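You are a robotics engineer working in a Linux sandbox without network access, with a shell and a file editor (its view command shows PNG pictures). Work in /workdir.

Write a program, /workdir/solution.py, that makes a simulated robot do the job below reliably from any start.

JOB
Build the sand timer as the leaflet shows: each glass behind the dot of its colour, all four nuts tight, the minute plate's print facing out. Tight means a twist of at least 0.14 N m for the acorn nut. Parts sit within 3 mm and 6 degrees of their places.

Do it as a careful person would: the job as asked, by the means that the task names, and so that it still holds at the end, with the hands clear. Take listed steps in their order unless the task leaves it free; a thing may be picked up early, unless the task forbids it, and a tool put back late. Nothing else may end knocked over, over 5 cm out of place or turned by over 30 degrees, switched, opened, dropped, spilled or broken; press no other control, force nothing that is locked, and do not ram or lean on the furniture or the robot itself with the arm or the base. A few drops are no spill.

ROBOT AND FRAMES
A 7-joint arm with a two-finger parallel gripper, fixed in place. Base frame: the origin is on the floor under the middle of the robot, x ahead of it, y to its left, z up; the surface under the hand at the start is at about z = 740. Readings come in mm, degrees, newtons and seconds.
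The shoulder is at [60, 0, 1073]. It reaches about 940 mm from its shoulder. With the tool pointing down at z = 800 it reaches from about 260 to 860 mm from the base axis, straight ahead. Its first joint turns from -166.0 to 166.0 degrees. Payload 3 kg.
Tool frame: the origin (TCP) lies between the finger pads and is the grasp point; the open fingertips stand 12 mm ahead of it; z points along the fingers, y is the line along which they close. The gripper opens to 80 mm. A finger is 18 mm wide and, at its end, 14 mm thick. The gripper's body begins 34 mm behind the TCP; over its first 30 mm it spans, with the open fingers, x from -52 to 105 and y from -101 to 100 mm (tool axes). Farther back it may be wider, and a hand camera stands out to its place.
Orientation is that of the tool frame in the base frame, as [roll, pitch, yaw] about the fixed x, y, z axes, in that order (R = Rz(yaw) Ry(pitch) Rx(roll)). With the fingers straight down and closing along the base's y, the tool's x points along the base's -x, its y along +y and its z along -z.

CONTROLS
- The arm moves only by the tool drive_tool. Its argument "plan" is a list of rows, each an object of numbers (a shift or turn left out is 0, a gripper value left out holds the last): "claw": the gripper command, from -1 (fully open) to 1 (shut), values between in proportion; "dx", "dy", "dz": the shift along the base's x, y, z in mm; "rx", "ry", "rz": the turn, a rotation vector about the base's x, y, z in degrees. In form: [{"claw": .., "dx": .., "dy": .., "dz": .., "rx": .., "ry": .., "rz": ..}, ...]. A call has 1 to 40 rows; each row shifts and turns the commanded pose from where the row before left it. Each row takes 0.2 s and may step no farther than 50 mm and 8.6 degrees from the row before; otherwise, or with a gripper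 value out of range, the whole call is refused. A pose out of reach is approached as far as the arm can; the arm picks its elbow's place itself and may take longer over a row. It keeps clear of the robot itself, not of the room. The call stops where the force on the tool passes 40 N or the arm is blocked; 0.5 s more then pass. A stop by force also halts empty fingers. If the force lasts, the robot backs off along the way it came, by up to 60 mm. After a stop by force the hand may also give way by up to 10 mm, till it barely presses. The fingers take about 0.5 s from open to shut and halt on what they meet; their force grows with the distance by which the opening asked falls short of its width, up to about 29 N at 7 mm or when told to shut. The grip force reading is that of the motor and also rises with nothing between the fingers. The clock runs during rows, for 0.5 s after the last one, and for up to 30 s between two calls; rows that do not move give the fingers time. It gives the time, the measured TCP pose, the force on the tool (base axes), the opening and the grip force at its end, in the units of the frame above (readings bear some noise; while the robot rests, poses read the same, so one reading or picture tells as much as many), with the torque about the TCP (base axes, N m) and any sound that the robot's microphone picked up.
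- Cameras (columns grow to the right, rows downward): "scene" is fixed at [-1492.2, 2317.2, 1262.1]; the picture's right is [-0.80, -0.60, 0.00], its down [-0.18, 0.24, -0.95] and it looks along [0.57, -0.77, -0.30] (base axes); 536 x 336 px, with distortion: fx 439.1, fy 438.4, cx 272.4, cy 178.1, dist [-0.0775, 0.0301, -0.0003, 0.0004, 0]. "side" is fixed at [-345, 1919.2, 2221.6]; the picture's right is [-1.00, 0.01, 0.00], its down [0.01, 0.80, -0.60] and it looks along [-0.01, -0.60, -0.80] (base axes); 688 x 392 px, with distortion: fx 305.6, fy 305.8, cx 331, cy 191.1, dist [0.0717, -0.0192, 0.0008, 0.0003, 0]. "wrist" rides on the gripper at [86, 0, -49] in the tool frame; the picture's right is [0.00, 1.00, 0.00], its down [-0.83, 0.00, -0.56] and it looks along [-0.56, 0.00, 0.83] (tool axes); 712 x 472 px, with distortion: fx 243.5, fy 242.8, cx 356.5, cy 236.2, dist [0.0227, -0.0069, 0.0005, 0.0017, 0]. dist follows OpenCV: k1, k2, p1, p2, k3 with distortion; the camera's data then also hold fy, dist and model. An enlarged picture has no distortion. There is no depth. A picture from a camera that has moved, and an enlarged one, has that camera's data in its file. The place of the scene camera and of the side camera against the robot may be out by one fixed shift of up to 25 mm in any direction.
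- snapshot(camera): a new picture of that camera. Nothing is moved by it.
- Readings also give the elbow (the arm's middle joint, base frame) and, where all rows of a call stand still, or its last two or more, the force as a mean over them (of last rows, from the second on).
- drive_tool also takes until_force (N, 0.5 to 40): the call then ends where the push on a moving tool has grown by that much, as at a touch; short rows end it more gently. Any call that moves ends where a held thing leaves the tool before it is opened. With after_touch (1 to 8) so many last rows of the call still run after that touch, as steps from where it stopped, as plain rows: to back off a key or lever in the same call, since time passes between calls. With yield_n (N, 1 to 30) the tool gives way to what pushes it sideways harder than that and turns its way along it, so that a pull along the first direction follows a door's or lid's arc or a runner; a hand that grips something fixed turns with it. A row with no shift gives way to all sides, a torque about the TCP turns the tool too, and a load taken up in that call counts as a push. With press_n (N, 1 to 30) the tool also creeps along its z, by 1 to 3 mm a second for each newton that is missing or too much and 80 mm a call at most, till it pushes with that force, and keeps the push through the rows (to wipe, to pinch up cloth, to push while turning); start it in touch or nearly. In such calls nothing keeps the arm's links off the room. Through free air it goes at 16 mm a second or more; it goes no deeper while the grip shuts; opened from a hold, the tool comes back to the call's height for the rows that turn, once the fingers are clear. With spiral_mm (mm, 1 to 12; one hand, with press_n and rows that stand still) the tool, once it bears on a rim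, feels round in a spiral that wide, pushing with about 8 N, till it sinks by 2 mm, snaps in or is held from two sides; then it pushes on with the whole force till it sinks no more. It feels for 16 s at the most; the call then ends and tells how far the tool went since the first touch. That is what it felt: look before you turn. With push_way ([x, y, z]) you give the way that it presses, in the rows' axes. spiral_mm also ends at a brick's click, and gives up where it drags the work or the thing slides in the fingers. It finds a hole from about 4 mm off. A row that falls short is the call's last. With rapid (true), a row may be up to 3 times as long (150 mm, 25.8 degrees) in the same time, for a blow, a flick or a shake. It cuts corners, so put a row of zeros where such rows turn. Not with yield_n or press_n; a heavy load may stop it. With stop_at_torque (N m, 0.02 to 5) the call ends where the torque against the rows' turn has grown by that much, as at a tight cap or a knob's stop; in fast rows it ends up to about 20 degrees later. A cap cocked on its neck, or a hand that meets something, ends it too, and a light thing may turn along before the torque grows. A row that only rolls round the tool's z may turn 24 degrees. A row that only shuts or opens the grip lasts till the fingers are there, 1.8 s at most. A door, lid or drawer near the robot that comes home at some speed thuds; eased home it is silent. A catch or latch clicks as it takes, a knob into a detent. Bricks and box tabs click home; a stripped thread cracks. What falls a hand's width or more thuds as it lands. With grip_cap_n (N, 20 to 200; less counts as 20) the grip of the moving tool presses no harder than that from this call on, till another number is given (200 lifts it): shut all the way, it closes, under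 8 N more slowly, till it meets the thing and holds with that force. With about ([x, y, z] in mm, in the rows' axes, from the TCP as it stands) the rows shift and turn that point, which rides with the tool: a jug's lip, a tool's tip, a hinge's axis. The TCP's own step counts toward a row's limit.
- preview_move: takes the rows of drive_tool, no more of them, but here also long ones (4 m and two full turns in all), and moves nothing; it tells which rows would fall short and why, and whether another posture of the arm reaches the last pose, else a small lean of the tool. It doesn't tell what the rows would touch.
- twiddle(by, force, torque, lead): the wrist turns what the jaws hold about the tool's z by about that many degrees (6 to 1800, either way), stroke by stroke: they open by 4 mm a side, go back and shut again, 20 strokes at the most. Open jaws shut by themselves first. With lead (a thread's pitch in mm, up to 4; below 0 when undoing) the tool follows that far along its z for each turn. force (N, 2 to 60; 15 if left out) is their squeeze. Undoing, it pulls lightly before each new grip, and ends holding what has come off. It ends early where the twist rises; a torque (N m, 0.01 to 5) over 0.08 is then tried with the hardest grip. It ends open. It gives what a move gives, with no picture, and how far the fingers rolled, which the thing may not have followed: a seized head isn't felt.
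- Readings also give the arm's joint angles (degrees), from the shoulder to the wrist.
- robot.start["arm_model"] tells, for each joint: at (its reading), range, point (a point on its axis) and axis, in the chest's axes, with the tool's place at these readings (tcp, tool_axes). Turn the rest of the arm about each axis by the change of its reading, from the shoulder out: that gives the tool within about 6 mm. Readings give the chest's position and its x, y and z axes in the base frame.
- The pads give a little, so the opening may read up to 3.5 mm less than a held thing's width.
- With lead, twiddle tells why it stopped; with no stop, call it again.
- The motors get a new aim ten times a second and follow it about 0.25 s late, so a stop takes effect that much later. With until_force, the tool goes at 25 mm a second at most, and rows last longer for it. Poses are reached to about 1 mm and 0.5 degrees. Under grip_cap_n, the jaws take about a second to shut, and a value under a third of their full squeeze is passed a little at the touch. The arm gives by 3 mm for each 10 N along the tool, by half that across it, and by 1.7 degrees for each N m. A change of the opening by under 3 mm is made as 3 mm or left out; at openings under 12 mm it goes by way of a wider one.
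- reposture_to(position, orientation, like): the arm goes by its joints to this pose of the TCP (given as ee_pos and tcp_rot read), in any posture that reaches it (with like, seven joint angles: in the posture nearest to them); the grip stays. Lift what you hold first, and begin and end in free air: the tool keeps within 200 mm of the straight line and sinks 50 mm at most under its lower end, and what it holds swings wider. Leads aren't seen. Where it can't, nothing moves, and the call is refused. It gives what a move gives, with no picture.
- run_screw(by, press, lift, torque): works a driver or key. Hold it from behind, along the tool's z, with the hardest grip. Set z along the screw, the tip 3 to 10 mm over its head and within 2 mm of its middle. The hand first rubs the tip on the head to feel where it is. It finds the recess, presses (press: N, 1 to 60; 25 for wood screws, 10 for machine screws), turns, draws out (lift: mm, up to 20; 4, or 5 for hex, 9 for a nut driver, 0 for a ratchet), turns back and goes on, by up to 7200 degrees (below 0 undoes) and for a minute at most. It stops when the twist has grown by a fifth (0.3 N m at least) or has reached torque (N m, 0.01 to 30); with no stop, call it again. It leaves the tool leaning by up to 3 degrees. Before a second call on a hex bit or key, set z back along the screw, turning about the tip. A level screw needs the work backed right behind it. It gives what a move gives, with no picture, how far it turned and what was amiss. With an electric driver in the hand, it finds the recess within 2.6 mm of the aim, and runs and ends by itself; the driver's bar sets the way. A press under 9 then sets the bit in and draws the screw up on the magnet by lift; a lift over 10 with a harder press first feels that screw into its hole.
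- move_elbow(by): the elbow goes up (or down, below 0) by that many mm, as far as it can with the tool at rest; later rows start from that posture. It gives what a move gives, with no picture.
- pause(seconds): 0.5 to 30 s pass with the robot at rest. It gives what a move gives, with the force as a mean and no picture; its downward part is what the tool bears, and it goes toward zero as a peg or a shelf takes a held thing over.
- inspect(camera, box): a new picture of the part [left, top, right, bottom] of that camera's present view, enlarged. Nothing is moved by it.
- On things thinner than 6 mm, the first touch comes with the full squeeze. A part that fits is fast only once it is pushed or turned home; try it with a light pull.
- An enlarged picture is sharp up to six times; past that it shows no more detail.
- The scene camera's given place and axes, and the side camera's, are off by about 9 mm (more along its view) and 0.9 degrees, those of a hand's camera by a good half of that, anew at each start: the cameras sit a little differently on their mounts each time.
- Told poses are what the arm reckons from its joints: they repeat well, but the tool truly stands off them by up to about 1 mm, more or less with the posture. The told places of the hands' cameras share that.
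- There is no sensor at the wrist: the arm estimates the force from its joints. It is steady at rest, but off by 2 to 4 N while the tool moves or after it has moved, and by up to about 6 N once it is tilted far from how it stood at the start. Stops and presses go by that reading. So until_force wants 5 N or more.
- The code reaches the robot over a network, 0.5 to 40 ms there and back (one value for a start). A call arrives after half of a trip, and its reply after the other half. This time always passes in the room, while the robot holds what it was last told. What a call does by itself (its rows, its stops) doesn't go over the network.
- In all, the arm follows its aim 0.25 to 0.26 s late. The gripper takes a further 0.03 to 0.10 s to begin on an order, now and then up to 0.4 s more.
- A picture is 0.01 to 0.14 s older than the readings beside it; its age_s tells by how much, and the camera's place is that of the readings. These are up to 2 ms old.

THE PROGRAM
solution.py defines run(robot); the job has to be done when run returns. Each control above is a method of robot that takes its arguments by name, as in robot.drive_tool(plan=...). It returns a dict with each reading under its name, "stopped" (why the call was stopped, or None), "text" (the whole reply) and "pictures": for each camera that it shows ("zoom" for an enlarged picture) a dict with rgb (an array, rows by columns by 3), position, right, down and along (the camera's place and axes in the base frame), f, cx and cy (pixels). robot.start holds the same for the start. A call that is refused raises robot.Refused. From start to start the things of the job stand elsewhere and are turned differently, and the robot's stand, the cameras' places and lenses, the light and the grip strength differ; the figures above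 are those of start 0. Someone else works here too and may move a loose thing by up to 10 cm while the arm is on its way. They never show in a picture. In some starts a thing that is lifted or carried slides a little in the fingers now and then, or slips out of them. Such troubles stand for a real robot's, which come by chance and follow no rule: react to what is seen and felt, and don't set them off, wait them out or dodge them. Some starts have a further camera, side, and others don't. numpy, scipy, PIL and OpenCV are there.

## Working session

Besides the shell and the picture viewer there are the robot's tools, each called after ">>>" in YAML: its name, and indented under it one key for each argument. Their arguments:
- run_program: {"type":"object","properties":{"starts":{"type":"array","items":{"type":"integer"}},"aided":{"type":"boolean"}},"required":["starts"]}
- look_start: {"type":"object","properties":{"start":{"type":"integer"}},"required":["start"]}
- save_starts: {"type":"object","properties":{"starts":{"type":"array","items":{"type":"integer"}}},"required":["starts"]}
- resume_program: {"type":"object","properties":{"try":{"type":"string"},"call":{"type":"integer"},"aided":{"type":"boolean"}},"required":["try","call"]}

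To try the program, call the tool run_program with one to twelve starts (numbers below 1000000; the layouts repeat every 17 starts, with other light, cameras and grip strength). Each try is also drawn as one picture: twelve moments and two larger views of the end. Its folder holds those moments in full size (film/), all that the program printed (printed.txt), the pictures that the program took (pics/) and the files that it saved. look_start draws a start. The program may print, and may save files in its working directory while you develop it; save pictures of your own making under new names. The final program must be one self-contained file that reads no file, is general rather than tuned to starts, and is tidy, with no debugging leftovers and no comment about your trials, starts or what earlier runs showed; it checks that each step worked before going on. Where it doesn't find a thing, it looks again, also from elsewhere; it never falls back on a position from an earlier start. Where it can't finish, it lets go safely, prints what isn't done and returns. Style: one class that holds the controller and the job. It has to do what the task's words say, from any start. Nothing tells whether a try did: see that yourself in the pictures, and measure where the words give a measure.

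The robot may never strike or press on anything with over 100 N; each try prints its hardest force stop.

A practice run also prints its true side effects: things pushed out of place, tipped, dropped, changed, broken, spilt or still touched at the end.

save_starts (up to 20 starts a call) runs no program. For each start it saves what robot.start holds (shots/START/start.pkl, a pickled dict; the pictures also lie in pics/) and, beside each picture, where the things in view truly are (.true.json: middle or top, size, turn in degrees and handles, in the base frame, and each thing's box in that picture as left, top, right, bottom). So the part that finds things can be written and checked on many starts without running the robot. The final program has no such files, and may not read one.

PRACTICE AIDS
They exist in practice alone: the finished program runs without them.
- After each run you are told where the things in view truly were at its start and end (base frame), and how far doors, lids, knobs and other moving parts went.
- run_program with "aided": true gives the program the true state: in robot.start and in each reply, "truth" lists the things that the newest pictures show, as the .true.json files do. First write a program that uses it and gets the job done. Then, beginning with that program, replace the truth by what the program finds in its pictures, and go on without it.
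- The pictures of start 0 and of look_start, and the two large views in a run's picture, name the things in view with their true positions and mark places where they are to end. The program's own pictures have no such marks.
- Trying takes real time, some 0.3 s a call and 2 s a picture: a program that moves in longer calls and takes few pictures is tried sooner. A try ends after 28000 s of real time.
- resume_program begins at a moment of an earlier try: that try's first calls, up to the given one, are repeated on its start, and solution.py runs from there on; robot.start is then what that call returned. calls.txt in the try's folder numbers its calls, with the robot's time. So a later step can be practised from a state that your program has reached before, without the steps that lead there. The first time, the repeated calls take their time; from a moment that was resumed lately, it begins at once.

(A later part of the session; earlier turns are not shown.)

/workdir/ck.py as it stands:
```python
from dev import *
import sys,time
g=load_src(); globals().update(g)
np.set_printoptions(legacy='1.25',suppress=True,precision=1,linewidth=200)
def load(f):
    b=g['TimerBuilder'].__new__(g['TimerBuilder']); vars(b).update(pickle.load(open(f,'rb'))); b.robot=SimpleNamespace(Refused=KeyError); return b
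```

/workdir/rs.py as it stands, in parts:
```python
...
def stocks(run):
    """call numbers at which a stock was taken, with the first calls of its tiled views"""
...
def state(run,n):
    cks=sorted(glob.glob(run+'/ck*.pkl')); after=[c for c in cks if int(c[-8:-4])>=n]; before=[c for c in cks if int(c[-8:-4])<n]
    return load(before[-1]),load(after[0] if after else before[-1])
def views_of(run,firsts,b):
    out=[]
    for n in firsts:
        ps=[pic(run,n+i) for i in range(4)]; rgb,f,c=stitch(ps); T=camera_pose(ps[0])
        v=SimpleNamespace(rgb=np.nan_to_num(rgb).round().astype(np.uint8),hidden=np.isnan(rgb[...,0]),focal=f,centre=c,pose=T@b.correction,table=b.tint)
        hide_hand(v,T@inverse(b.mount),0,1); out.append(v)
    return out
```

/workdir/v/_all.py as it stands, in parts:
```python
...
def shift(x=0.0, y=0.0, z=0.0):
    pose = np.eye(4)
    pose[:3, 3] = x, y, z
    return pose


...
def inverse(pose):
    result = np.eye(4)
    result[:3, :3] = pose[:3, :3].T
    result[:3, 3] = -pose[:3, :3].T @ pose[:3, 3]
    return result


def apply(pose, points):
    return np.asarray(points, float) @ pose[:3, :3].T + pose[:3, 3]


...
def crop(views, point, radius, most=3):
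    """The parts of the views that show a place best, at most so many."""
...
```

```bash
cd /workdir; for s in 235 240 243; do echo "=== $s"; grep -E "DROP|TROUBLE|TAKE|INSTALL|SET DOWN|STOCK|spindle (wood)|   at |feel" runs/040_start$s/log.txt | cut -c1-150 | head -75; done
```

```text
=== 235
  62   45.2 STOCK True base [615.7  85.2 739.9] 74.4 corr [-3.2 -1.6 12.1  0.4  0.1  0.4] leaflet True
  62   45.2       spindle wood [ 735.7 -310.8  795.9] 0.88 
  62   45.2       spindle wood [ 732.1 -190.4  795.9] 0.83 
  62   45.2       spindle wood [ 737.4 -371.2  795.9] 0.83 
  62   45.2       spindle wood [ 734.  -250.6  795.9] 0.75 
  62   45.2 TAKE spindle wood [ 735.7 -310.8  795.9] upright tilt [0. 0.] merit -2
  69   74.1   feel False short by [ 0.1  0.2 -0.4] [-0.1 -0.1  0.2] F [-0.2, -0.4, 0.0]
  71   76.5 INSTALL spindle at [-80. -28.  22.] tilt [0.1 0. ] merit -2
  73   81.3 DROP spindle at [ 621.7    0.4 1009.3] gap to things 3 base [615.7  85.2 739.9]
  74   82.8 TROUBLE the spindle was dropped on purpose
 112  104.5 STOCK True base [615.5  84.8 739.9] 74.5 corr [-3.2 -1.6 12.1  0.4  0.1  0.4] leaflet True
 112  104.5       spindle wood [613.5 -81.2 748.9] 0.86 LYING
 112  104.5       spindle wood [ 737.4 -370.5  795.9] 0.86 
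 112  104.5       spindle wood [ 734.2 -250.7  795.9] 0.85 
 112  104.5       spindle wood [ 732.4 -190.5  795.9] 0.83 
 112  104.5 TAKE spindle wood [ 732.4 -190.5  795.9] upright tilt [0. 0.] merit -2
 119  142.2   feel False short by [-0.1  0.  -0.3] [0.  0.1 0. ] F [0.0, -1.5, 0.1]
 121  144.6 INSTALL spindle at [-80.  28.  22.] tilt [-0.1  0. ] merit -2
 123  148.8 DROP spindle at [ 566.    16.3 1008.9] gap to things 4 base [615.5  84.8 739.9]
 124  150.3 TROUBLE the spindle was dropped on purpose
 162  171.9 STOCK False base [615.8  84.8 739.6] 74.5 corr [-3.2 -1.6 12.1  0.4  0.1  0.4] leaflet True
 162  171.9       spindle wood [ 737.3 -370.6  795.9] 0.88 
 162  171.9       spindle wood [ 734.  -250.6  795.9] 0.85 
 192  216.6 STOCK False base [615.8  84.8 739.6] 74.5 corr [-3.2 -1.6 12.1  0.4  0.1  0.4] leaflet True
 192  216.6       spindle wood [ 737.4 -370.5  795.9] 0.87 
 192  216.6       spindle wood [ 734.  -250.4  795.9] 0.81 
 192  216.6       spindle wood [614.2 -81.8 748. ] 0.69 LYING
 192  216.6 TAKE spindle wood [ 734.  -250.4  795.9] upright tilt [0. 0.] merit -2
 199  257.0   feel False short by [-0.5 -0.6  0.1] [0.1 0.1 0. ] F [-0.2, -2.2, 1.5]
 201  259.6 INSTALL spindle at [-80.  28.  22.] tilt [-0.1  0. ] merit -2
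 211  270.8   feel False short by [-0.8  0.7  0.2] [-0.  -0.3  0.1] F [1.1, -0.2, -0.1]
 212  275.3   feel False short by [-0.5  0.7  1.7] [-0.  -0.3  0.1] F [0.0, -0.4, 0.4]
 213  277.2   feel True short by [-0.6  0.7 -6.3] [-0.  -0.3  0.1] F [0.4, 0.2, 1.6]
 218  281.4 TAKE spindle wood [ 737.4 -370.5  795.9] upright tilt [0. 0.] merit -2
 225  289.6   feel False short by [-0.   0.3  0.2] [-0.  -0.   0.2] F [0.6, -2.6, 1.4]
 227  292.0 INSTALL spindle at [-80. -28.  22.] tilt [0. 0.] merit -2
 237  303.8   feel False short by [-0.1  0.2  0.6] [-0.2 -0.1 -0.2] F [1.2, -1.0, 1.4]
 238  308.3   feel False short by [0.2 0.2 1.6] [-0.2 -0.1 -0.2] F [0.0, -1.0, -0.1]
 239  310.3   feel True short by [-0.3  0.4 -6.3] [-0.2 -0.1 -0.2] F [0.7, -0.1, 0.7]
 244  314.7 TAKE spindle wood [614.2 -81.8 748. ] LYING tilt [0. 0.] merit -6
 251  323.9   feel False short by [ 0.  -0.3 -0.5] [-0.  -0.   0.2] F [-2.2, 0.2, 0.9]
 253  330.9 SET DOWN spindle
 257  340.4   feel False short by [-0.  -0.8 -0.1] [-0.1  0.1 -0. ] F [-1.1, -0.8, -1.0]
 258  342.3   feel True short by [ 0.2 -0.9 -3.2] [-0.1  0.1  0.1] F [-0.1, 0.3, 0.0]
 260  344.7   at [309.8 433.9 748.3] False
 261  347.0 TAKE spindle wood [309.8 433.9 748.3] LYING tilt [-25.   0.] merit -6
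 268  357.7   feel True short by [ -0.   -1.  -14.8] [0.  0.4 0. ] F [1.7, -0.9, 1.6]
 268  357.7 TROUBLE the hand met something at the spindle
 306  383.9 STOCK False base [615.8  85.  739.9] 74.4 corr [-3.2 -1.6 12.1  0.4  0.1  0.4] leaflet True
 336  430.4 STOCK True base [615.8  85.  739.9] 74.4 corr [-3.2 -1.6 12.1  0.4  0.1  0.4] leaflet True
 336  430.4       spindle wood [319.  430.6 748.2] 0.85 LYING
 336  430.4       spindle wood [298.2 437.  748.3] 0.78 LYING
 336  430.4 TAKE spindle wood [298.2 437.  748.3] LYING tilt [-25.   0.] merit -4
 343  469.1   feel False short by [-0.3  0.1  0.1] [ 0.  -0.   0.2] F [-0.6, -1.5, 0.5]
 345  476.1 SET DOWN spindle
 349  485.2   feel True short by [-1.2 -0.1 -2.6] [-0.1  0.   0.1] F [1.2, -0.5, -0.9]
 351  487.6   at [434.3 233.3 795.4] True
 352  489.7 TAKE spindle wood [434.3 233.3 795.4] upright tilt [0. 0.] merit -2
 359  497.8   feel True short by [ -0.3  -0.1 -14.6] [ 0.2  0.2 -0.1] F [-0.6, 0.3, 1.2]
 359  497.8 TROUBLE the hand met something at the spindle
 397  522.0 STOCK False base [615.5  84.8 739.9] 74.5 corr [-3.2 -1.6 12.1  0.4  0.1  0.4] leaflet True
 397  522.0       spindle wood [426.  231.5 787.9] 0.69 
 427  565.7 STOCK False base [615.5  84.8 739.9] 74.5 corr [-3.2 -1.6 12.1  0.4  0.1  0.4] leaflet True
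 427  565.7       spindle wood [426.1 231.5 787.9] 0.80 
 427  565.7 TAKE spindle wood [426.1 231.5 787.9] upright tilt [0. 0.] merit -2
 434  604.9   feel True short by [ -0.8  -0.6 -14.6] [0.1 0.2 0.2] F [1.3, -0.3, 2.2]
 434  604.9 TROUBLE the hand met something at the spindle
 472  627.5 STOCK False base [615.6  84.9 739.9] 74.5 corr [-3.2 -1.6 12.1  0.4  0.1  0.4] leaflet True
 472  627.5       spindle wood [426.2 231.3 787.9] 0.67 
 502  670.5 STOCK False base [615.6  84.9 739.9] 74.5 corr [-3.2 -1.6 12.1  0.4  0.1  0.4] leaflet True
 502  670.5       spindle wood [426.2 231.4 787.9] 0.78 
 502  670.5 TAKE spindle wood [426.2 231.4 787.9] upright tilt [0. 0.] merit -2
 509  709.7   feel True short by [ -0.9   0.1 -14.5] [ 0.1  0.2 -0. ] F [0.8, -1.1, 1.7]
 509  709.7 TROUBLE the hand met something at the spindle
 547  732.3 STOCK False base [615.7  84.9 739.9] 74.6 corr [-3.2 -1.6 12.1  0.4  0.1  0.4] leaflet True
=== 240
  62   48.9 STOCK True base [644.1  36.7 739.8] 72.5 corr [ 3.3 -3.1  7.9  0.2  0.2 -0.1] leaflet True
  62   48.9       spindle wood [ 745.5 -351.8  795.8] 0.81 
  62   48.9       spindle wood [ 780.7 -175.2  795.8] 0.78 
  62   48.9       spindle wood [ 768.9 -234.2  795.8] 0.78 
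  62   48.9       spindle wood [ 757.2 -292.9  795.8] 0.78 
  62   48.9 TAKE spindle wood [ 780.7 -175.2  795.8] upright tilt [0. 0.] merit -2
  69   78.8   feel False short by [-0.3  0.1 -0.2] [-0.   0.1  0.1] F [-0.1, 1.5, 0.8]
  71   81.2 INSTALL spindle at [-80.  28.  22.] tilt [-0.1  0. ] merit -2
  73   85.0 DROP spindle at [630.6 -60.1 988. ] gap to things 1 base [644.1  36.7 739.8]
  74   86.5 TROUBLE the spindle was dropped on purpose
 112  111.9 STOCK True base [644.2  36.6 740. ] 72.5 corr [ 3.3 -3.1  7.9  0.2  0.2 -0.1] leaflet True
 112  111.9       spindle wood [ 745.7 -352.5  795.8] 0.85 
 112  111.9       spindle wood [ 757.2 -293.   795.8] 0.81 
 112  111.9       spindle wood [ 768.8 -234.   795.8] 0.78 
 112  111.9       spindle wood [795.9 -71.4 748.9] 0.77 LYING
 112  111.9 TAKE spindle wood [ 757.2 -293.   795.8] upright tilt [0. 0.] merit -2
 119  148.5   feel False short by [ 0.3  0.2 -0.1] [ 0.1 -0.1 -0. ] F [1.3, 0.3, 0.4]
 121  151.0 INSTALL spindle at [-80. -28.  22.] tilt [0.1 0. ] merit -2
 123  155.5 DROP spindle at [ 645.8  -48.5 1008.5] gap to things 2 base [644.2  36.6 740. ]
 124  157.1 TROUBLE the spindle was dropped on purpose
 162  179.8 STOCK False base [644.   36.8 739.8] 72.6 corr [ 3.3 -3.1  7.9  0.2  0.2 -0.1] leaflet True
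 162  179.8       spindle wood [795.9 -71.5 748.9] 0.80 LYING
 162  179.8       spindle wood [ 745.8 -351.8  795.8] 0.80 
 162  179.8       spindle wood [ 769.5 -233.4  795.8] 0.77 
 192  228.8 STOCK False base [644.   36.8 739.8] 72.6 corr [ 3.3 -3.1  7.9  0.2  0.2 -0.1] leaflet True
 192  228.8       spindle wood [795.6 -71.6 748.9] 0.89 LYING
 192  228.8       spindle wood [ 745.8 -351.9  795.8] 0.82 
 192  228.8       spindle wood [ 769.1 -234.1  795.8] 0.78 
 192  228.8 TAKE spindle wood [ 745.8 -351.9  795.8] upright tilt [0. 0.] merit -2
 199  269.8   feel False short by [0.2 0.5 0.3] [ 0.1 -0.1  0.1] F [0.1, 0.4, 0.3]
 201  272.3 INSTALL spindle at [-80. -28.  22.] tilt [0.1 0. ] merit -2
 211  283.8   feel False short by [ 0.  -0.3  0.9] [-0.2 -0.1 -0. ] F [1.7, 0.5, 0.0]
 212  285.2   feel True short by [ -1.   -0.5 -89. ] [-0.2 -0.1 -0. ] F [1.8, -0.2, 1.2]
 213  286.5   feel True short by [  -0.6    0.  -102. ] [-0.2 -0.1 -0. ] F [1.9, 0.1, 0.3]
 220  293.7   feel False short by [ 0.4 -0.3  0.2] [ 0.3 -0.  -0. ] F [1.0, 0.5, -0.6]
 221  295.1   feel True short by [ -0.2  -0.4 -88.9] [ 0.3 -0.  -0. ] F [1.5, 0.3, -0.1]
 222  296.4   feel True short by [   0.1   -0.1 -101.9] [ 0.3  0.1 -0. ] F [2.1, 0.7, -0.7]
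 229  303.6   feel False short by [0.1 0.1 0.2] [-0.2 -0.1 -0. ] F [1.4, 0.7, -0.1]
 230  305.0   feel True short by [ -0.4  -0.  -88.8] [-0.2 -0.1 -0. ] F [1.3, 1.5, 1.3]
 231  306.3   feel True short by [  -0.2   -0.2 -101.8] [-0.2 -0.1 -0. ] F [1.4, 1.3, 1.0]
 238  313.5   feel False short by [ 0.5  0.2 -0. ] [ 0.2 -0.1 -0. ] F [0.9, 1.5, 0.1]
 239  314.9   feel True short by [ -0.5   0.4 -88.8] [ 0.3 -0.  -0. ] F [0.6, 1.5, 2.0]
 240  316.2   feel True short by [   0.2    0.3 -101.9] [ 0.2 -0.1 -0. ] F [0.8, 1.4, 0.9]
 247  323.5   feel False short by [0.3 0.5 0.4] [-0.2 -0.1 -0. ] F [0.7, -0.7, -0.1]
 248  324.9   feel True short by [ -0.5   0.4 -89. ] [-0.2 -0.1 -0. ] F [0.3, -0.3, 1.4]
 249  326.1   feel True short by [  -0.2    0.3 -102. ] [-0.2 -0.1 -0. ] F [0.9, -0.4, 1.4]
 256  332.9   feel True short by [ 0.1 -1.  -6.4] [ 0.2 -0.1 -0. ] F [0.4, -0.3, 0.5]
 257  334.2   feel True short by [   0.2   -0.6 -117.9] [-0.1 -0.2 -0. ] F [0.9, -0.3, -0.4]
 264  341.2   feel False short by [-0.2  0.3  0.4] [ 0.1  0.4 -0. ] F [0.4, -0.2, -0.1]
 265  342.6   feel True short by [ -0.5   0.7 -89.2] [ 0.   0.4 -0. ] F [1.4, -0.4, 1.2]
 266  343.9   feel True short by [  -0.1    0.6 -102.2] [ 0.1  0.4 -0. ] F [0.8, -0.2, 0.8]
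 273  351.1   feel False short by [ 0.6 -0.3  0.4] [-0.  -0.1 -0. ] F [0.4, 0.4, 1.5]
 274  352.5   feel True short by [ -0.3  -0.5 -89.1] [-0.  -0.1 -0. ] F [0.0, 0.9, 1.9]
 275  353.7   feel True short by [  -0.4   -0.6 -102.1] [-0.  -0.1 -0. ] F [0.0, 0.8, 1.7]
 282  360.9   feel False short by [1.4 0.1 0.2] [0.1 0.2 0.5] F [-0.3, 0.9, 0.3]
 283  362.3   feel True short by [  1.    0.2 -89.2] [0.1 0.2 0.5] F [0.0, 0.5, 1.7]
 284  363.6   feel True short by [   1.     0.1 -102.2] [0.1 0.2 0.5] F [0.2, 0.5, 1.7]
 291  370.8   feel False short by [-0.   0.2  0.5] [-0.  -0.3 -0. ] F [0.8, 0.1, 0.3]
 292  372.2   feel True short by [ -0.5  -0.  -89.2] [ 0.1 -0.2 -0. ] F [0.6, 0.5, 1.3]
 293  373.5   feel True short by [  -0.7   -0.  -102.2] [-0.  -0.3 -0. ] F [1.0, 0.6, 0.7]
 294  374.8 TROUBLE the spindle does not go in
 294  374.8 SET DOWN spindle
 298  383.8   feel False short by [-0.4  0.8  0.4] [-0.3 -0.  -0.2] F [0.4, 0.5, -0.6]
 299  385.5   feel True short by [-0.4  0.5 -5. ] [-0.3 -0.  -0.2] F [-0.3, 0.2, 0.5]
 301  388.0   at [475.2 460.4 788.8] True
 339  413.6 STOCK False base [644.3  36.9 739.7] 72.6 corr [ 3.3 -3.1  7.9  0.2  0.2 -0.1] leaflet True
 339  413.6       spindle wood [474.8 460.6 787.8] 0.85 
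 339  413.6       spindle wood [ 769.6 -233.6  795.8] 0.81 
 339  413.6       spindle wood [796.  -71.7 748.9] 0.76 LYING
 369  461.1 STOCK False base [644.3  36.9 739.7] 72.6 corr [ 3.3 -3.1  7.9  0.2  0.2 -0.1] leaflet True
 369  461.1       spindle wood [795.8 -71.8 748.9] 0.85 LYING
 369  461.1       spindle wood [474.8 460.2 787.8] 0.83 
 369  461.1       spindle wood [ 769.3 -234.1  795.8] 0.81 
 369  461.1 TAKE spindle wood [474.8 460.2 787.8] upright tilt [0. 0.] merit -2
 376  501.5   feel False short by [-0.2 -0.3 -0.4] [ 0.1 -0.  -0. ] F [1.2, 0.0, 0.3]
=== 243
  62   49.2 STOCK False base [583.3  87.8 739.9] 159.0 corr [-0.8  2.4 -2.  -0.3 -0.3  0.2] leaflet True
  62   49.2       spindle wood [ 819.4 -318.1  795.9] 0.88 
  62   49.2       spindle wood [ 814.8 -257.7  795.9] 0.86 
  62   49.2       spindle wood [ 810.1 -197.5  795.9] 0.82 
  92   92.3 STOCK True base [583.3  87.8 739.9] 159.0 corr [-0.8  2.4 -2.  -0.3 -0.3  0.2] leaflet True
  92   92.3       spindle wood [ 819.5 -317.8  795.9] 0.87 
  92   92.3       spindle wood [ 814.7 -257.7  795.9] 0.83 
  92   92.3       spindle wood [ 810.  -197.5  795.9] 0.82 
  92   92.3       spindle wood [ 805.5 -137.4  795.9] 0.82 
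  92   92.3 TAKE spindle wood [ 805.5 -137.4  795.9] upright tilt [0. 0.] merit -2
  99  121.6   feel False short by [-0.7 -0.  -0.2] [-0.1  0.   0.1] F [1.3, 0.5, -0.5]
 101  124.0 INSTALL spindle at [-80.  28.  22.] tilt [-0.1  0. ] merit -2
 103  128.3 DROP spindle at [ 648.4   33.4 1008.6] gap to things 2 base [583.3  87.8 739.9]
 104  129.8 TROUBLE the spindle was dropped on purpose
 142  151.9 STOCK False base [583.8  87.6 739.8] 159.0 corr [-0.8  2.4 -2.  -0.3 -0.3  0.2] leaflet True
 142  151.9       spindle wood [ 819.4 -317.9  795.9] 0.86 
 142  151.9       spindle wood [ 814.7 -257.5  795.9] 0.86 
 142  151.9       spindle wood [ 810.  -197.3  795.9] 0.84 
 172  200.8 STOCK False base [583.8  87.6 739.8] 159.0 corr [-0.8  2.4 -2.  -0.3 -0.3  0.2] leaflet True
 172  200.8       spindle wood [ 819.4 -317.8  795.9] 0.86 
 172  200.8       spindle wood [ 809.9 -197.4  795.9] 0.83 
 172  200.8       spindle wood [ 814.5 -257.6  795.9] 0.81 
 172  200.8 TAKE spindle wood [ 814.5 -257.6  795.9] upright tilt [-10.   0.] merit -2
 179  241.7   feel False short by [ 0.6  0.2 -0.6] [-0.   0.1 -0.1] F [0.6, 0.9, 1.1]
 181  244.1 INSTALL spindle at [80. 28. 22.] tilt [-10.1   0. ] merit -1
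 183  247.0 DROP spindle at [ 713.3 -146.9  900.8] gap to things 3 base [583.8  87.6 739.8]
 184  248.6 TROUBLE the spindle was dropped on purpose
 222  273.0 STOCK False base [583.8  87.4 740.3] 159.0 corr [-0.8  2.4 -2.  -0.3 -0.3  0.2] leaflet True
 222  273.0       spindle wood [ 819.3 -317.5  795.9] 0.83 
 222  273.0       spindle wood [ 810.1 -197.5  795.9] 0.82 
 222  273.0       spindle wood [ 760.2 -192.6  795.9] 0.82 
 252  315.7 STOCK False base [583.8  87.4 740.3] 159.0 corr [-0.8  2.4 -2.  -0.3 -0.3  0.2] leaflet True
 252  315.7       spindle wood [ 819.3 -317.3  795.9] 0.84 
 252  315.7       spindle wood [ 810.  -197.5  795.9] 0.81 
 252  315.7       spindle wood [ 760.1 -192.6  795.9] 0.80 
 252  315.7 TAKE spindle wood [ 760.1 -192.6  795.9] upright tilt [0. 0.] merit -2
 259  356.1   feel False short by [ 0.3 -0.2  0.1] [-0.1 -0.2  0. ] F [0.8, 2.6, 1.1]
 261  358.6 INSTALL spindle at [-80.  28.  22.] tilt [0.1 0. ] merit -2
 271  369.6   feel False short by [ 0.8 -0.3  0.2] [-0.1 -0.   0.2] F [2.8, 0.8, -1.4]
 272  370.9   feel True short by [  0.1  -0.2 -89.7] [-0.1 -0.   0.2] F [-1.2, 1.0, 0.0]
 273  372.2   feel True short by [   0.4   -0.1 -102.7] [-0.1 -0.   0.2] F [-1.1, 3.8, -0.7]
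 280  379.3   feel False short by [ 0.4 -0.1  0.2] [-0.1 -0.  -0.3] F [-0.4, 2.9, 0.4]
 281  380.7   feel True short by [  0.   -0.5 -89.5] [-0.1 -0.  -0.3] F [0.5, 1.7, 0.8]
 282  381.9   feel True short by [   0.2   -0.5 -102.5] [-0.1 -0.  -0.3] F [1.1, 1.1, 1.1]
 289  389.0   feel False short by [ 0.3  0.  -0.3] [0.3 0.2 0.2] F [-0.8, 0.9, 1.5]
 290  390.4   feel True short by [ -0.1   0.  -89.1] [0.3 0.2 0.2] F [1.1, 0.7, 1.6]
 291  391.7   feel True short by [  -0.3    0.1 -102.1] [0.3 0.2 0.2] F [-0.2, 1.6, -0.6]
 298  398.9   feel False short by [ 0.7 -0.4  0.3] [-0.1 -0.3 -0.3] F [1.8, 1.5, -0.4]
 299  400.1   feel True short by [ -0.1  -0.5 -89.3] [-0.1 -0.2 -0.3] F [1.2, 0.5, 1.1]
 300  401.4   feel True short by [   0.2   -0.4 -102.3] [-0.1 -0.3 -0.3] F [1.2, 1.3, 0.5]
 307  408.5   feel False short by [0.4 0.5 0.8] [ 0.  -0.3  0.2] F [-1.0, 0.8, 0.5]
 308  409.9   feel True short by [ -0.2   0.6 -89.1] [ 0.  -0.1  0.2] F [1.8, 1.2, 1.9]
 309  411.2   feel True short by [   0.1    0.2 -102.1] [-0.   0.   0.2] F [1.2, 3.3, -1.0]
 316  417.6   feel True short by [ 0.1  0.6 -7.2] [-0.1 -0.2  0.2] F [0.6, 1.3, 0.6]
 317  418.9   feel True short by [   0.2    0.4 -118.8] [-0.1 -0.2  0.2] F [0.2, 1.6, 1.2]
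 324  425.8   feel False short by [0.  0.  0.1] [ 0.1 -0.1 -0.2] F [1.1, 2.0, 2.0]
 325  427.2   feel True short by [ -0.5  -0.4 -89.3] [ 0.2  0.2 -0.2] F [0.8, 1.7, 1.1]
 326  428.5   feel True short by [  -0.6   -0.3 -102.3] [ 0.2  0.2 -0.2] F [1.3, 1.2, 0.4]
 333  435.2   feel True short by [ 0.5 -0.7 -6.6] [-0.3 -0.1 -0.2] F [0.7, 1.6, 1.4]
 334  438.4   feel True short by [   0.7   -0.2 -102.5] [-0.   0.1 -0.2] F [1.3, 2.3, 0.2]
 335  439.7   feel True short by [   0.6   -0.2 -102.5] [-0.1  0.1 -0.2] F [1.8, 2.7, 0.2]
 342  446.6   feel True short by [ 0.5  0.7 -6.3] [-0.   0.1 -0.2] F [0.5, 0.9, 0.1]
 343  448.9   feel True short by [   0.6    0.6 -109.3] [ 0.1  0.1 -0.2] F [3.1, 3.0, 1.8]
 344  450.1   feel True short by [   0.6    0.7 -109.2] [-0.   0.1 -0.2] F [2.1, 1.0, -0.1]
 351  457.2   feel False short by [-1.  -0.3  0.8] [ 0.3 -0.3  0.3] F [0.4, 1.7, 2.6]
 352  458.6   feel True short by [ -1.    0.2 -89.4] [ 0.2 -0.2  0.3] F [-0.8, 3.2, 0.1]
 353  459.9   feel True short by [  -0.9   -0.  -102.4] [ 0.2 -0.2  0.3] F [0.4, 1.1, 1.9]
 354  461.3 TROUBLE the spindle does not go in
 354  461.3 SET DOWN spindle
 358  468.9   feel False short by [-0.2 -0.4  0.1] [-0.1 -0.2 -0.2] F [-0.3, 0.6, 0.9]
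 359  470.5   feel True short by [ 0.3 -0.2 -4.6] [-0.1 -0.2 -0.2] F [2.3, 1.6, 1.0]
 361  472.9   at [333.  264.2 788.5] True
 399  495.7 STOCK False base [583.7  87.5 740.2] 159.0 corr [-0.8  2.4 -2.  -0.3 -0.3  0.2] leaflet True
 399  495.7       spindle wood [ 809.9 -197.4  795.9] 0.83 
 399  495.7       spindle wood [333.4 263.7 787.9] 0.80 
```

```bash
cd /workdir; for s in 233 239 ; do echo "=== $s"; grep -E "DROP nut|TROUBLE|TAKE nut|INSTALL nut|SET DOWN|STOCK|   true acorn|   at " runs/040_start$s/log.txt | cut -c1-130 | tail -32; done;  for s in 234 242 244; do echo "=== $s"; grep -E "DROP nut|TROUBLE|TAKE nut|INSTALL nut|SET DOWN|SHIFT|   at |limit" runs/040_start$s/log.txt | cut -c1-140 | tail -36; done
```

```text
=== 233
 581  752.7 STOCK False base [622.9 -90.6 740. ] -88.7 corr [ 2.7  0.5 -3.1 -0.1 -0.2  0.3] leaflet True
 581  752.7 TAKE nut yellow [ 521.2 -242.4  754. ] upright tilt [0. 0.] merit -4
 590  793.4 INSTALL nut at [-80.  -28.  135.7] tilt [-0.2  0. ] merit -2
 592  797.0 DROP nut at [573.3 -74.8 909.6] gap to things 2 base [622.9 -90.6 740. ]
 593  798.5 TROUBLE the nut was dropped on purpose
 631  823.0 STOCK False base [623.2 -90.6 740. ] -88.6 corr [ 2.7  0.5 -3.1 -0.1 -0.2  0.3] leaflet True
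 661  867.9 STOCK False base [623.2 -90.6 740. ] -88.6 corr [ 2.7  0.5 -3.1 -0.1 -0.2  0.3] leaflet True
 661  867.9 TAKE nut yellow [ 423.7 -453.5  751.1] LYING tilt [50.  0.] merit -8
 670  913.6 SET DOWN nut
 677  927.6   at [ 294.8 -406.4  754.3] True
 678  929.9 TAKE nut yellow [ 294.8 -406.4  754.3] upright tilt [0. 0.] merit -2
 687  939.5 INSTALL nut at [-80.  -28.  135.7] tilt [0. 0.] merit -2
 689  944.1 DROP nut at [ 495.5 -139.2  826.8] gap to things 2 base [623.2 -90.6 740. ]
 690  945.6 TROUBLE the nut was dropped on purpose
 728  969.9 STOCK False base [622.9 -90.8 740. ] -88.6 corr [ 2.7  0.5 -3.1 -0.1 -0.2  0.3] leaflet True
 758 1014.2 STOCK False base [622.9 -90.8 740. ] -88.6 corr [ 2.7  0.5 -3.1 -0.1 -0.2  0.3] leaflet True
 758 1014.2 TAKE nut yellow [ 465.7 -177.4  754. ] upright tilt [0. 0.] merit -2
 767 1056.4 INSTALL nut at [-80.  -28.  135.7] tilt [0. 0.] merit -2
 783 1097.1 TAKE nut yellow [ 556.2 -131.3  776.4] upright tilt [-20.3  -0.1] merit -16
 792 1108.3 SET DOWN nut
 799 1120.3   at [ 266.3 -422.3  754. ] True
 800 1122.6 TAKE nut yellow [ 266.3 -422.3  754. ] upright tilt [0. 0.] merit -2
 809 1132.0 INSTALL nut at [-80.   28.  135.7] tilt [0.1 0. ] merit -1
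 825 1176.4 TAKE nut yellow [ 568.9 -300.6  751.1] LYING tilt [0. 0.] merit -15
 834 1188.4 SET DOWN nut
 841 1200.5   at [ 474.7 -461.6  755.3] True
 842 1202.8 TAKE nut yellow [ 474.7 -461.6  755.3] upright tilt [0. 0.] merit -2
 851 1213.0 INSTALL nut at [ 80.  -28.  135.7] tilt [0. 0.] merit -2
 867 1246.2 TROUBLE no nut was found
 904 1270.3 STOCK False base [626.9 -91.7 739.9] -85.7 corr [ 2.7  0.5 -3.1 -0.1 -0.2  0.3] leaflet True
 934 1315.3 STOCK False base [626.9 -91.7 739.9] -85.7 corr [ 2.7  0.5 -3.1 -0.1 -0.2  0.3] leaflet True
 934 1315.3 TROUBLE no nut was found
=== 239
 392  449.3 STOCK True base [657.9  35.2 739.9] -98.7 corr [-2.3  0.3 -6.4  0.1  0.2  0.3] leaflet True
 392  449.3 TAKE nut yellow [482.6   7.7 751. ] LYING tilt [0. 0.] merit -15
 401  472.8 SET DOWN nut
 408  484.7   at [374.6 262.6 755.3] True
 409  487.0 TAKE nut yellow [374.6 262.6 755.3] upright tilt [0. 0.] merit -2
 418  497.5 INSTALL nut at [ 80.  -28.  135.7] tilt [-0.1  0. ] merit -2
 420  503.2 DROP nut at [617.8 -39.9 935.7] gap to things 3 base [657.9  35.2 739.9]
 421  504.8 TROUBLE the nut was dropped on purpose
 459  529.9 STOCK False base [657.4  35.2 740.2] -98.6 corr [-2.3  0.3 -6.4  0.1  0.2  0.3] leaflet True
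 489  560.2 STOCK False base [657.4  35.2 740.2] -98.6 corr [-2.3  0.3 -6.4  0.1  0.2  0.3] leaflet True
 489  560.2 TAKE nut yellow [ 589.6 -114.3  753.9] upright tilt [-10.   0.] merit -4
 498  592.4 SET DOWN nut
 505  604.9   at [290.1 338.8 754.4] True
 506  607.2 TAKE nut yellow [290.1 338.8 754.4] upright tilt [0. 0.] merit -2
 515  616.4 INSTALL nut at [ 80.  -28.  135.7] tilt [0. 0.] merit -1
 531  651.4 TAKE nut yellow [ 530.  -270.7  751. ] LYING tilt [50.  0.] merit -9
 540  664.8 SET DOWN nut
 548  683.8   at [291.9 339.1 754.5] True
 549  686.1 TAKE nut yellow [291.9 339.1 754.5] upright tilt [0. 0.] merit -2
 558  696.2 INSTALL nut at [ 80.   28.  135.7] tilt [0. 0.] merit -2
 574  732.4 TAKE nut yellow [623.1 -94.9 751. ] LYING tilt [-25.   0.] merit -10
 583  749.0 SET DOWN nut
 590  762.1   at [290.4 338.9 751.4] False
 591  764.4 TAKE nut yellow [290.4 338.9 751.4] LYING tilt [50.  0.] merit -9
 600  777.7 SET DOWN nut
 607  790.3   at [288.4 340.  754.2] True
 608  792.6 TAKE nut yellow [288.4 340.  754.2] upright tilt [0. 0.] merit -2
 617  802.7 INSTALL nut at [-80.   28.  135.7] tilt [-0.1  0. ] merit -2
 633  845.9 TROUBLE no nut was found
 670  866.6 STOCK False base [657.5  35.2 739.7] -98.5 corr [-2.3  0.3 -6.4  0.1  0.2  0.3] leaflet True
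 700  894.8 STOCK False base [657.5  35.2 739.7] -98.5 corr [-2.3  0.3 -6.4  0.1  0.2  0.3] leaflet True
 700  894.8 TROUBLE no nut was found
=== 234
 357  503.0   at [ 396.4 -178.8  748.4] False
 363  510.9 TROUBLE the spindle is not where it was
 410  572.9 SET DOWN spindle
 417  585.8   at [484.1 410.3 788.8] True
 453  636.2 SET DOWN spindle
 460  650.1   at [ 322.6 -388.9  787.6] True
 502  706.3 TROUBLE the top has slipped out of the fingers
 566  776.9 TAKE nut yellow [ 574.4 -256.4  753.9] upright tilt [0. 0.] merit -2
 575  787.4 INSTALL nut at [-80.   28.  135.7] tilt [0. 0.] merit -2
 577  791.1 DROP nut at [567.1 -77.2 910.1] gap to things 12 base [632.   -2.2 740. ]
 578  792.6 TROUBLE the nut was dropped on purpose
 616  817.9 TAKE nut yellow [ 549.2 -208.3  753.9] upright tilt [0. 0.] merit -2
 625  840.6 INSTALL nut at [-80.   28.  135.7] tilt [-0.2  0. ] merit -2
 626  841.9 TROUBLE the nut has slipped out of the fingers
 664  867.5 TAKE nut yellow [ 545.  -305.   753.9] upright tilt [0. 0.] merit -2
 673  889.7 INSTALL nut at [-80.   28.  135.7] tilt [0. 0.] merit -2
 674  890.9 TROUBLE the nut has slipped out of the fingers
 712  914.8 TAKE nut yellow [ 537.8 -186.2  751. ] LYING tilt [0. 0.] merit -21
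 721  943.0 TROUBLE the nut has slipped out of the fingers
 759  967.6 TAKE nut yellow [ 540.5 -187.9  751. ] LYING tilt [0. 0.] merit -23
 768  994.5 SET DOWN nut
 775 1007.4   at [ 350.1 -369.1  754.2] True
 776 1009.7 TAKE nut yellow [ 350.1 -369.1  754.2] upright tilt [0. 0.] merit -2
 785 1020.2 INSTALL nut at [-80.   28.  135.7] tilt [-0.1  0. ] merit -1
 787 1025.5 DROP nut at [565.3 -54.8 935.7] gap to things 3 base [632.   -2.4 739.9]
 788 1027.1 TROUBLE the nut was dropped on purpose
 826 1050.8 TAKE nut yellow [ 437.5 -256.1  751. ] LYING tilt [50.  0.] merit -8
 835 1076.5 SET DOWN nut
 842 1087.2   at [ 323.7 -389.3  754.8] True
 843 1089.5 TAKE nut yellow [ 323.7 -389.3  754.8] upright tilt [0. 0.] merit -2
 852 1100.6 INSTALL nut at [-80.   28.  135.7] tilt [-0.1  0. ] merit -2
 854 1106.4 DROP nut at [565.8 -54.5 935.8] gap to things 3 base [632.2  -2.2 740.1]
 855 1107.9 TROUBLE the nut was dropped on purpose
 893 1130.3 TAKE nut yellow [ 560.7 -100.1  751. ] LYING tilt [-25.   0.] merit -12
 897 1149.7    drive_tool pos [559.9, -101.7, 806.4] F [-0.1, 0.5, 0.1] gap 50.3 stopped in row 5: the force on the tool passed its limit at
 897 1149.7 TROUBLE a move was stopped: stopped in row 5: the force on the tool passed its limit at 40 N (the readings are from after the st
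=== 242
 154  205.3 TROUBLE the spindle was dropped on purpose
 300  411.8 TROUBLE no spindle was found
 367  478.8 TROUBLE no spindle was found
 461  647.4 TAKE nut yellow [ 478.4 -212.2  754. ] upright tilt [0. 0.] merit -2
 466  654.6 TROUBLE the nut is not where it was
 534  727.6 TAKE nut yellow [ 565.8 -215.2  754. ] upright tilt [0. 0.] merit -2
 543  764.2 INSTALL nut at [-80.   28.  135.7] tilt [0. 0.] merit -1
 545  769.9 DROP nut at [636.5 175.5 935.4] gap to things 3 base [609.   95.2 739.8]
 546  771.5 TROUBLE the nut was dropped on purpose
 614  844.5 TAKE nut yellow [ 551.6 -258.2  754. ] upright tilt [0. 0.] merit -2
 623  887.0 INSTALL nut at [-80.   28.  135.7] tilt [-0.1  0. ] merit -2
 625  891.7 DROP nut at [613.   55.  909.8] gap to things 2 base [609.1  95.2 739.4]
 626  893.3 TROUBLE the nut was dropped on purpose
 694  960.8 TAKE nut yellow [566.2 -81.3 754. ] upright tilt [0. 0.] merit -9
 703 1002.1 INSTALL nut at [-80.   28.  135.7] tilt [0.1 0. ] merit -2
 705 1006.7 DROP nut at [637.4 175.6 934.9] gap to things 3 base [609.   95.4 740.1]
 706 1008.3 TROUBLE the nut was dropped on purpose
 774 1076.8 TAKE nut yellow [629.5 133.1 884.8] upright tilt [-0.3 -0.3] merit -10
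 783 1118.8 INSTALL nut at [-80.   28.  135.7] tilt [0. 0.] merit -2
 790 1122.6 TROUBLE the nut can no longer go in this way
 790 1122.6 SET DOWN nut
 796 1129.5   at [629.5 137.2 914.7] True
 864 1195.9 TAKE nut yellow [ 609.5 -111.2  751.1] LYING tilt [25.  0.] merit -11
 873 1240.4 SET DOWN nut
 880 1250.9   at [ 448.9 -206.6  754.5] True
 881 1253.2 TAKE nut yellow [ 448.9 -206.6  754.5] upright tilt [0. 0.] merit -2
 890 1263.5 INSTALL nut at [-80.   28.  135.7] tilt [-0.1  0. ] merit -2
 891 1264.8 TROUBLE the nut has slipped out of the fingers
 959 1339.8 TAKE nut yellow [ 430.2 -169.8  749.9] LYING tilt [50.  0.] merit -10
 968 1382.3 SET DOWN nut
 975 1395.4   at [ 373.8 -350.1  754.4] True
 976 1397.7 TAKE nut yellow [ 373.8 -350.1  754.4] upright tilt [0. 0.] merit -2
 985 1408.2 INSTALL nut at [-80.   28.  135.7] tilt [0.1 0. ] merit -2
 992 1416.7 TROUBLE the nut can no longer go in this way
 993 1418.8 SET DOWN nut
1001 1431.5   at [ 360.8 -358.6  756.7] True
=== 244
 154  196.9 TROUBLE the spindle was dropped on purpose
 300  405.3 TROUBLE no spindle was found
 367  472.9 TROUBLE no spindle was found
 460  636.4 TAKE nut yellow [ 528.7 -258.3  753.9] upright tilt [0. 0.] merit -2
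 469  647.2 INSTALL nut at [ 80.  -28.  135.7] tilt [0. 0.] merit -2
 471  652.1 DROP nut at [635.4  42.6 909.7] gap to things 2 base [644.9   4.4 739.7]
 472  653.6 TROUBLE the nut was dropped on purpose
 540  721.4 TAKE nut yellow [ 510.3 -170.2  753.9] upright tilt [0. 0.] merit -2
 549  764.2 INSTALL nut at [ 80.  -28.  135.7] tilt [-0.1  0. ] merit -2
 551  767.4 DROP nut at [581.  -40.5 909.6] gap to things 40 base [645.2   4.2 740.2]
 552  769.0 TROUBLE the nut was dropped on purpose
 620  841.5 TAKE nut yellow [538.   18.2 751. ] LYING tilt [-25.   0.] merit -7
 629  887.5 SET DOWN nut
 636  899.6   at [544.4  17.9 747. ] False
 704  972.8 TAKE nut yellow [541.7  22.2 751. ] LYING tilt [-25.   0.] merit -8
 713 1016.7 SET DOWN nut
 720 1028.0   at [ 449.4 -206.   750.4] False
 721 1030.3 TAKE nut yellow [ 449.4 -206.   750.4] LYING tilt [50.  0.] merit -9
 730 1043.4 SET DOWN nut
 737 1054.3   at [ 449.  -207.3  754.3] True
 738 1057.5 TAKE nut yellow [ 449.  -207.3  754.3] upright tilt [0. 0.] merit -2
 747 1072.4 INSTALL nut at [ 80.  -28.  135.7] tilt [-0.2  0. ] merit -2
 748 1073.8 TROUBLE the nut has slipped out of the fingers
 816 1143.0 TAKE nut yellow [ 450.5 -219.3  753.9] upright tilt [0. 0.] merit -2
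 825 1185.9 INSTALL nut at [ 80.  -28.  135.7] tilt [0.1 0. ] merit -2
 827 1191.2 DROP nut at [652.7  89.2 935.1] gap to things 3 base [645.3   4.3 740. ]
 828 1192.7 TROUBLE the nut was dropped on purpose
 896 1263.8 TAKE nut yellow [534.4 -99.6 751. ] LYING tilt [0. 0.] merit -3
 905 1307.6 SET DOWN nut
 912 1317.0   at [ 448.5 -207.   750.8] False
 913 1319.3 TAKE nut yellow [ 448.5 -207.   750.8] LYING tilt [50.  0.] merit -8
 922 1332.1 SET DOWN nut
 929 1343.1   at [ 448.2 -206.2  754.2] True
 930 1346.4 TAKE nut yellow [ 448.2 -206.2  754.2] upright tilt [0. 0.] merit -2
 940 1364.6 SET DOWN nut
 948 1376.3   at [ 420.5 -302.6  754.5] True
```

```bash
cd /workdir; for s in 233 239 241 237; do ls runs/040_start$s/film | tail -3; done; grep -B14 -A3 "limit" runs/040_start241/log.txt | cut -c1-160 | head -50; grep -B8 -A2 "limit" runs/040_start237/log.txt | cut -c1-160; grep -B12 -A8 "no way" runs/040_start237/log.txt | cut -c1-120 | grep -v -E "seat|glass|cap|nut"
```

```text
09_851s.png
10_1180s.png
11_1315s.png
09_544s.png
10_728s.png
11_895s.png
09_697s.png
10_861s.png
11_1022s.png
09_1029s.png
10_1217s.png
11_1363s.png
 706  970.1   grip 32 -> 32.2 0.2
 707  971.6   at [ 448.9 -206.9  754.7] True
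 707  971.6 -- cpu 0.7
 708  974.8 TAKE nut yellow [ 448.9 -206.9  754.7] upright tilt [0. 0.] merit -2
 711  982.8   sight nut match 0.96 d [-11.4  -0.2  -0.8   0.    0.    0. ] TRUE-est [321.5 289.1   7.1] yaw -103.0 tilt 0
 713  984.6   sight nut match 0.94 d [0.9 0.2 0.  0.  0.  0. ] TRUE-est [320.6 288.9   7.1] yaw -103.0 tilt 0
 715  987.2   feel False short by [-0.4  0.  -0.5] [ 0.1 -0.1 -0.1] F [0.6, 0.9, -1.5]
 716  988.2   grip 0 -> 20.5 39.0
 717  989.3 -- cpu 0.7
 717  989.3 INSTALL nut at [ 80.  -28.  135.7] tilt [0.1 0. ] merit -1
 717  989.3   path [50, 50, 50, 50, 50, 50, 95, 95, 155, 155, 155, 181, 181] cpu 0.2
 719  993.8   carried in 4.5 joints off [-10.1   0.1  10.1  -0.1  -2.1   0.1   1.5] err [-0.7  0.5 -0.7 -0.1  0.1  0.1]
 720  993.8   base score 0.86 d [ 0.1 -1.   1.   0.1] TRUE-est [ 0.7  1.4 -1.5] yaw -15.0 tilt 0
 721  993.8   held nut match 0.70 -> 0.96 d [ 0.9 -0.3 -1.  -0.1  0.  -0. ] free 0.97 [ 0.3 -0.  -0.2] TRUE-est [ 167.5   85.4 -175.4] yaw -103.0 tilt 0
 722  995.3    drive_tool pos [596.9, -1.0, 930.9] F [-0.6, 1.0, -0.9] gap 20.5 stopped in row 2: the force on the tool passed its limit at 45 N (the  []
 722  995.3 TROUBLE a move was stopped: stopped in row 2: the force on the tool passed its limit at 45 N (the readings are from after the stop); the commanded p
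 722  995.3 -- cpu 0.9
 722  995.3 INSTALL nut at [ 80.  -28.  135.7] tilt [ 0.1 -0.1] merit -2
 722  995.3   path [177, 177, 182, 182] cpu 0.1
 724  997.6   carried in 2.3 joints off [-10.1   0.2  10.1   0.1  -1.9  -0.3   1.5] err [ 0.1 -0.   0.9 -0.2  0.1  0.1]
 725  997.6   base score 0.93 d [-0.2  0.2 -0.5  0.1] TRUE-est [ 0.8  1.2 -1. ] yaw -15.0 tilt 0
 726  997.6   held nut match 0.84 -> 0.97 d [ 0.2 -0.1 -0.5  0.  -0.1  0. ] free 0.97 [ 0.1 -0.  -0.1] TRUE-est [ 167.9   85.2 -174.3] yaw -103.0 tilt 0
 727  999.0    drive_tool pos [597.6, 0.6, 930.5] F [0.8, 0.1, 0.2] gap 20.5 stopped in row 2: the force on the tool passed its limit at 56 N (the  []
 727  999.0 TROUBLE a move was stopped: stopped in row 2: the force on the tool passed its limit at 56 N (the readings are from after the stop); the commanded p
 727  999.0 -- cpu 0.8
 727  999.0 INSTALL nut at [ 80.  -28.  135.7] tilt [ 0.2 -0. ] merit -3
 727  999.0   path [177, 177, 181, 181] cpu 0.1
 729 1001.3   carried in 2.3 joints off [-10.2   0.2  10.1   0.2  -2.3  -0.5   1.7] err [0.1 0.9 1.4 0.1 0.3 0.1]
 730 1001.3   base score 0.76 d [-0.1  0.   0.2 -0.1] TRUE-est [ 1.   1.2 -1.2] yaw -15.0 tilt 0
 731 1001.3   held nut match 0.96 -> 0.97 d [-0.2  0.2 -0.   0.1 -0.1  0. ] free 0.97 [-0.  0.  0.] TRUE-est [ 167.9   85.3 -172.9] yaw -103.0 tilt 0
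 732 1002.8    drive_tool pos [597.7, 0.6, 930.9] F [0.9, -1.4, 0.5] gap 20.5 stopped in row 2: the force on the tool passed its limit at 44 N (the  []
 732 1002.8 TROUBLE a move was stopped: stopped in row 2: the force on the tool passed its limit at 44 N (the readings are from after the stop); the commanded p
 732 1002.8 -- cpu 0.8
 732 1002.8 INSTALL nut at [ 80.  -28.  135.7] tilt [0.3 0. ] merit -3
 732 1002.8   path [177, 177, 182, 182] cpu 0.1
 734 1005.0   carried in 2.2 joints off [-10.2   0.1  10.1   0.3  -2.2  -0.5   1.5] err [0.6 1.3 1.3 0.  0.3 0. ]
 735 1005.0   base score 0.82 d [ 0.1  0.   0.1 -0. ] TRUE-est [ 0.9  1.2 -1.3] yaw -15.0 tilt 0
 736 1005.0   held nut match 0.96 -> 0.96 d [-0.1 -0.1 -0.  -0.  -0.1 -0. ] free 0.96 [-0. -0.  0.] TRUE-est [ 168.5   86.  -173.1] yaw -103.0 tilt 0
 737 1006.4    drive_tool pos [597.1, -0.2, 930.9] F [0.2, -1.3, 1.7] gap 20.5 stopped in row 2: the force on the tool passed its limit at 42 N (the  []
 737 1006.4 TROUBLE a move was stopped: stopped in row 2: the force on the tool passed its limit at 42 N (the readings are from after the stop); the commanded p
 737 1006.4 -- cpu 0.6
 738 1008.1 SET DOWN nut
 739 1008.1   held nut match 0.91 -> 0.97 d [ 0.3  0.2  0.1  0.1 -0.   0. ] free 0.97 [ 0.  0. -0.] TRUE-est [ 163.5   83.8 -278.8] yaw -103.0 tilt 0
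 705  997.4   grip 32 -> 31.9 0.0
 706  998.9   at [279.6 382.  755.4] True
 706  998.9 -- cpu 0.9
 707 1001.2 TAKE nut yellow [279.6 382.  755.4] upright tilt [0. 0.] merit -2
 710 1004.7   sight nut match 0.95 d [-0.3 -3.2 -1.4  0.   0.   0. ] TRUE-est [ 507.7 -371.8    7. ] yaw -86.0 tilt 0
 712 1006.4   sight nut match 0.96 d [-0.3  0.9  0.   0.   0.   0. ] TRUE-est [ 508.  -372.7    7. ] yaw -86.0 tilt 0
 714 1009.0   feel False short by [-0.2 -0.  -0.5] [ 0.2 -0.2 -0.2] F [-0.2, 0.1, 0.3]
 715 1010.0   grip 0 -> 20.5 32.2
 716 1011.4    drive_tool pos [279.7, 380.5, 780.1] F [0.0, 1.5, -0.9] gap 0.0 stopped in row 3: the force on the tool passed its limit at 40 N (the  []
 716 1011.4 TROUBLE the nut has slipped out of the fingers
 716 1011.4 -- cpu 0.6
 231  316.0   held spindle match 0.76 -> 0.79 d [-0.9 -0.2 -0.1 -0.   0.  -0. ] free 0.80 [ 0.1  0.  -0. ] TRUE-est [-0.
 233  317.7   base score 0.97 d [-0.4  0.1  0.1  0. ] TRUE-est [ 0.9  1.8 -0.3] yaw -56.0 tilt 0
 234  317.7   held spindle match 0.69 -> 0.74 d [-0.5  0.4 -0.3  0.   0.  -0. ] free 0.75 [ 0.1  0.  -0. ] TRUE-est [0.1
 235  319.5   pre-err [ 0.5 -1.5  0.   0.  -0.1 -0. ] F [-0.2, 0.0, 1.1]
 237  322.5   feel False short by [ 0.5 -1.3 -0.1] [ 0.  -0.1 -0. ] F [0.1, 1.4, -0.5]
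 238  327.0   feel False short by [ 0.5 -2.3  0.7] [ 0.  -0.1 -0.1] F [-1.3, 5.1, 2.2]
 239  328.8    drive_tool pos [389.0, 189.1, 858.1] F [-0.4, 0.6, 1.1] gap 16.7 stopped in row 6: the force on the tool 
 239  328.8   feel True short by [ 0.4 -2.2 -6.3] [ 0.  -0.1 -0. ] F [-0.4, 0.6, 1.1]
 240  329.9   grip 28 -> 27.7 0.1
 242  331.4   base score 0.97 d [ 0.  -0.2  0.8  0. ] TRUE-est [ 0.9  2.  -1.1] yaw -56.0 tilt 0
 243  331.4   check 0.86 [-0.2  0.3  0.4]
 243  331.4 -- cpu 2.2
 244  333.4 TROUBLE there is no way to fit a spindle
 244  333.4 -- cpu 23.8
 245  358.1   grip 0 -> 0.0 25.2
 281  377.5   base score 0.98 d [-0.5  0.6  0.   0.1] TRUE-est [ 1.4  1.3 -1.1] yaw -56.0 tilt 0
 281  377.5 STOCK False base [456.6 139.3 740.6] -56.4 corr [  4.3  -2.1 -14.3  -0.7  -0.1   0.2] leaflet True
```

```bash
cd /workdir; cp -r src src_v10pre; cat > t58.py <<'E'
from rs import *
ims=[]
for s in (233,239):
    run=f'runs/040_start{s}'; n,firsts=stocks(run)[-1]; b=state(run,n)[0]
    views=views_of(run,firsts,b)
    # top-down mosaics
    acc=[]
    for v in views:
        plane=(inverse(v.pose)@shift(z=b.table+10))[:3,[0,1,3]]@np.array([[0,-1.6,1150],[-1.6,0,800],[0,0,1]])
        lens=np.array([[v.focal,0,v.centre[0]],[0,v.focal,v.centre[1]],[0,0,1]])
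        im=cv2.warpPerspective(np.where(v.hidden[...,None],np.nan,v.rgb.astype(np.float32)),lens@plane,(1000,640),flags=cv2.INTER_LINEAR|cv2.WARP_INVERSE_MAP,borderValue=[np.nan]*3)
        acc.append(im)
    m=np.nan_to_num(np.nanmedian(acc,0))[...,::-1].astype(np.uint8)
    near=crop(views,apply(b.base,[0,0,50]),125,11)
    side=np.vstack([np.hstack([cv2.resize(v.rgb[...,::-1],(320,320)) for v in near[i:i+3]]) for i in (0,3)])
    ims.append(np.hstack([m,side]))
cv2.imwrite('v/m.png',np.vstack(ims))
E
python t58.py 2>&1 | grep -v Warn; sed -n '/TAKE nut yellow \[ 560.7/,$p' runs/040_start234/log.txt | cut -c1-170 | head
```

```text
  m=np.nan_to_num(np.nanmedian(acc,0))[...,::-1].astype(np.uint8)
 893 1130.3 TAKE nut yellow [ 560.7 -100.1  751. ] LYING tilt [-25.   0.] merit -12
 896 1147.6   sight nut match 0.92 d [-0.7 -0.2  0.  -0.  -0.  -0.6] TRUE-est [279.  159.5  10. ] yaw -88.0 tilt 0
 897 1149.7    drive_tool pos [559.9, -101.7, 806.4] F [-0.1, 0.5, 0.1] gap 50.3 stopped in row 5: the force on the tool passed its limit at 40 N (the  []
 897 1149.7 TROUBLE a move was stopped: stopped in row 5: the force on the tool passed its limit at 40 N (the readings are from after the stop); the commanded pose is now
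 897 1149.7 -- cpu 3.0
```

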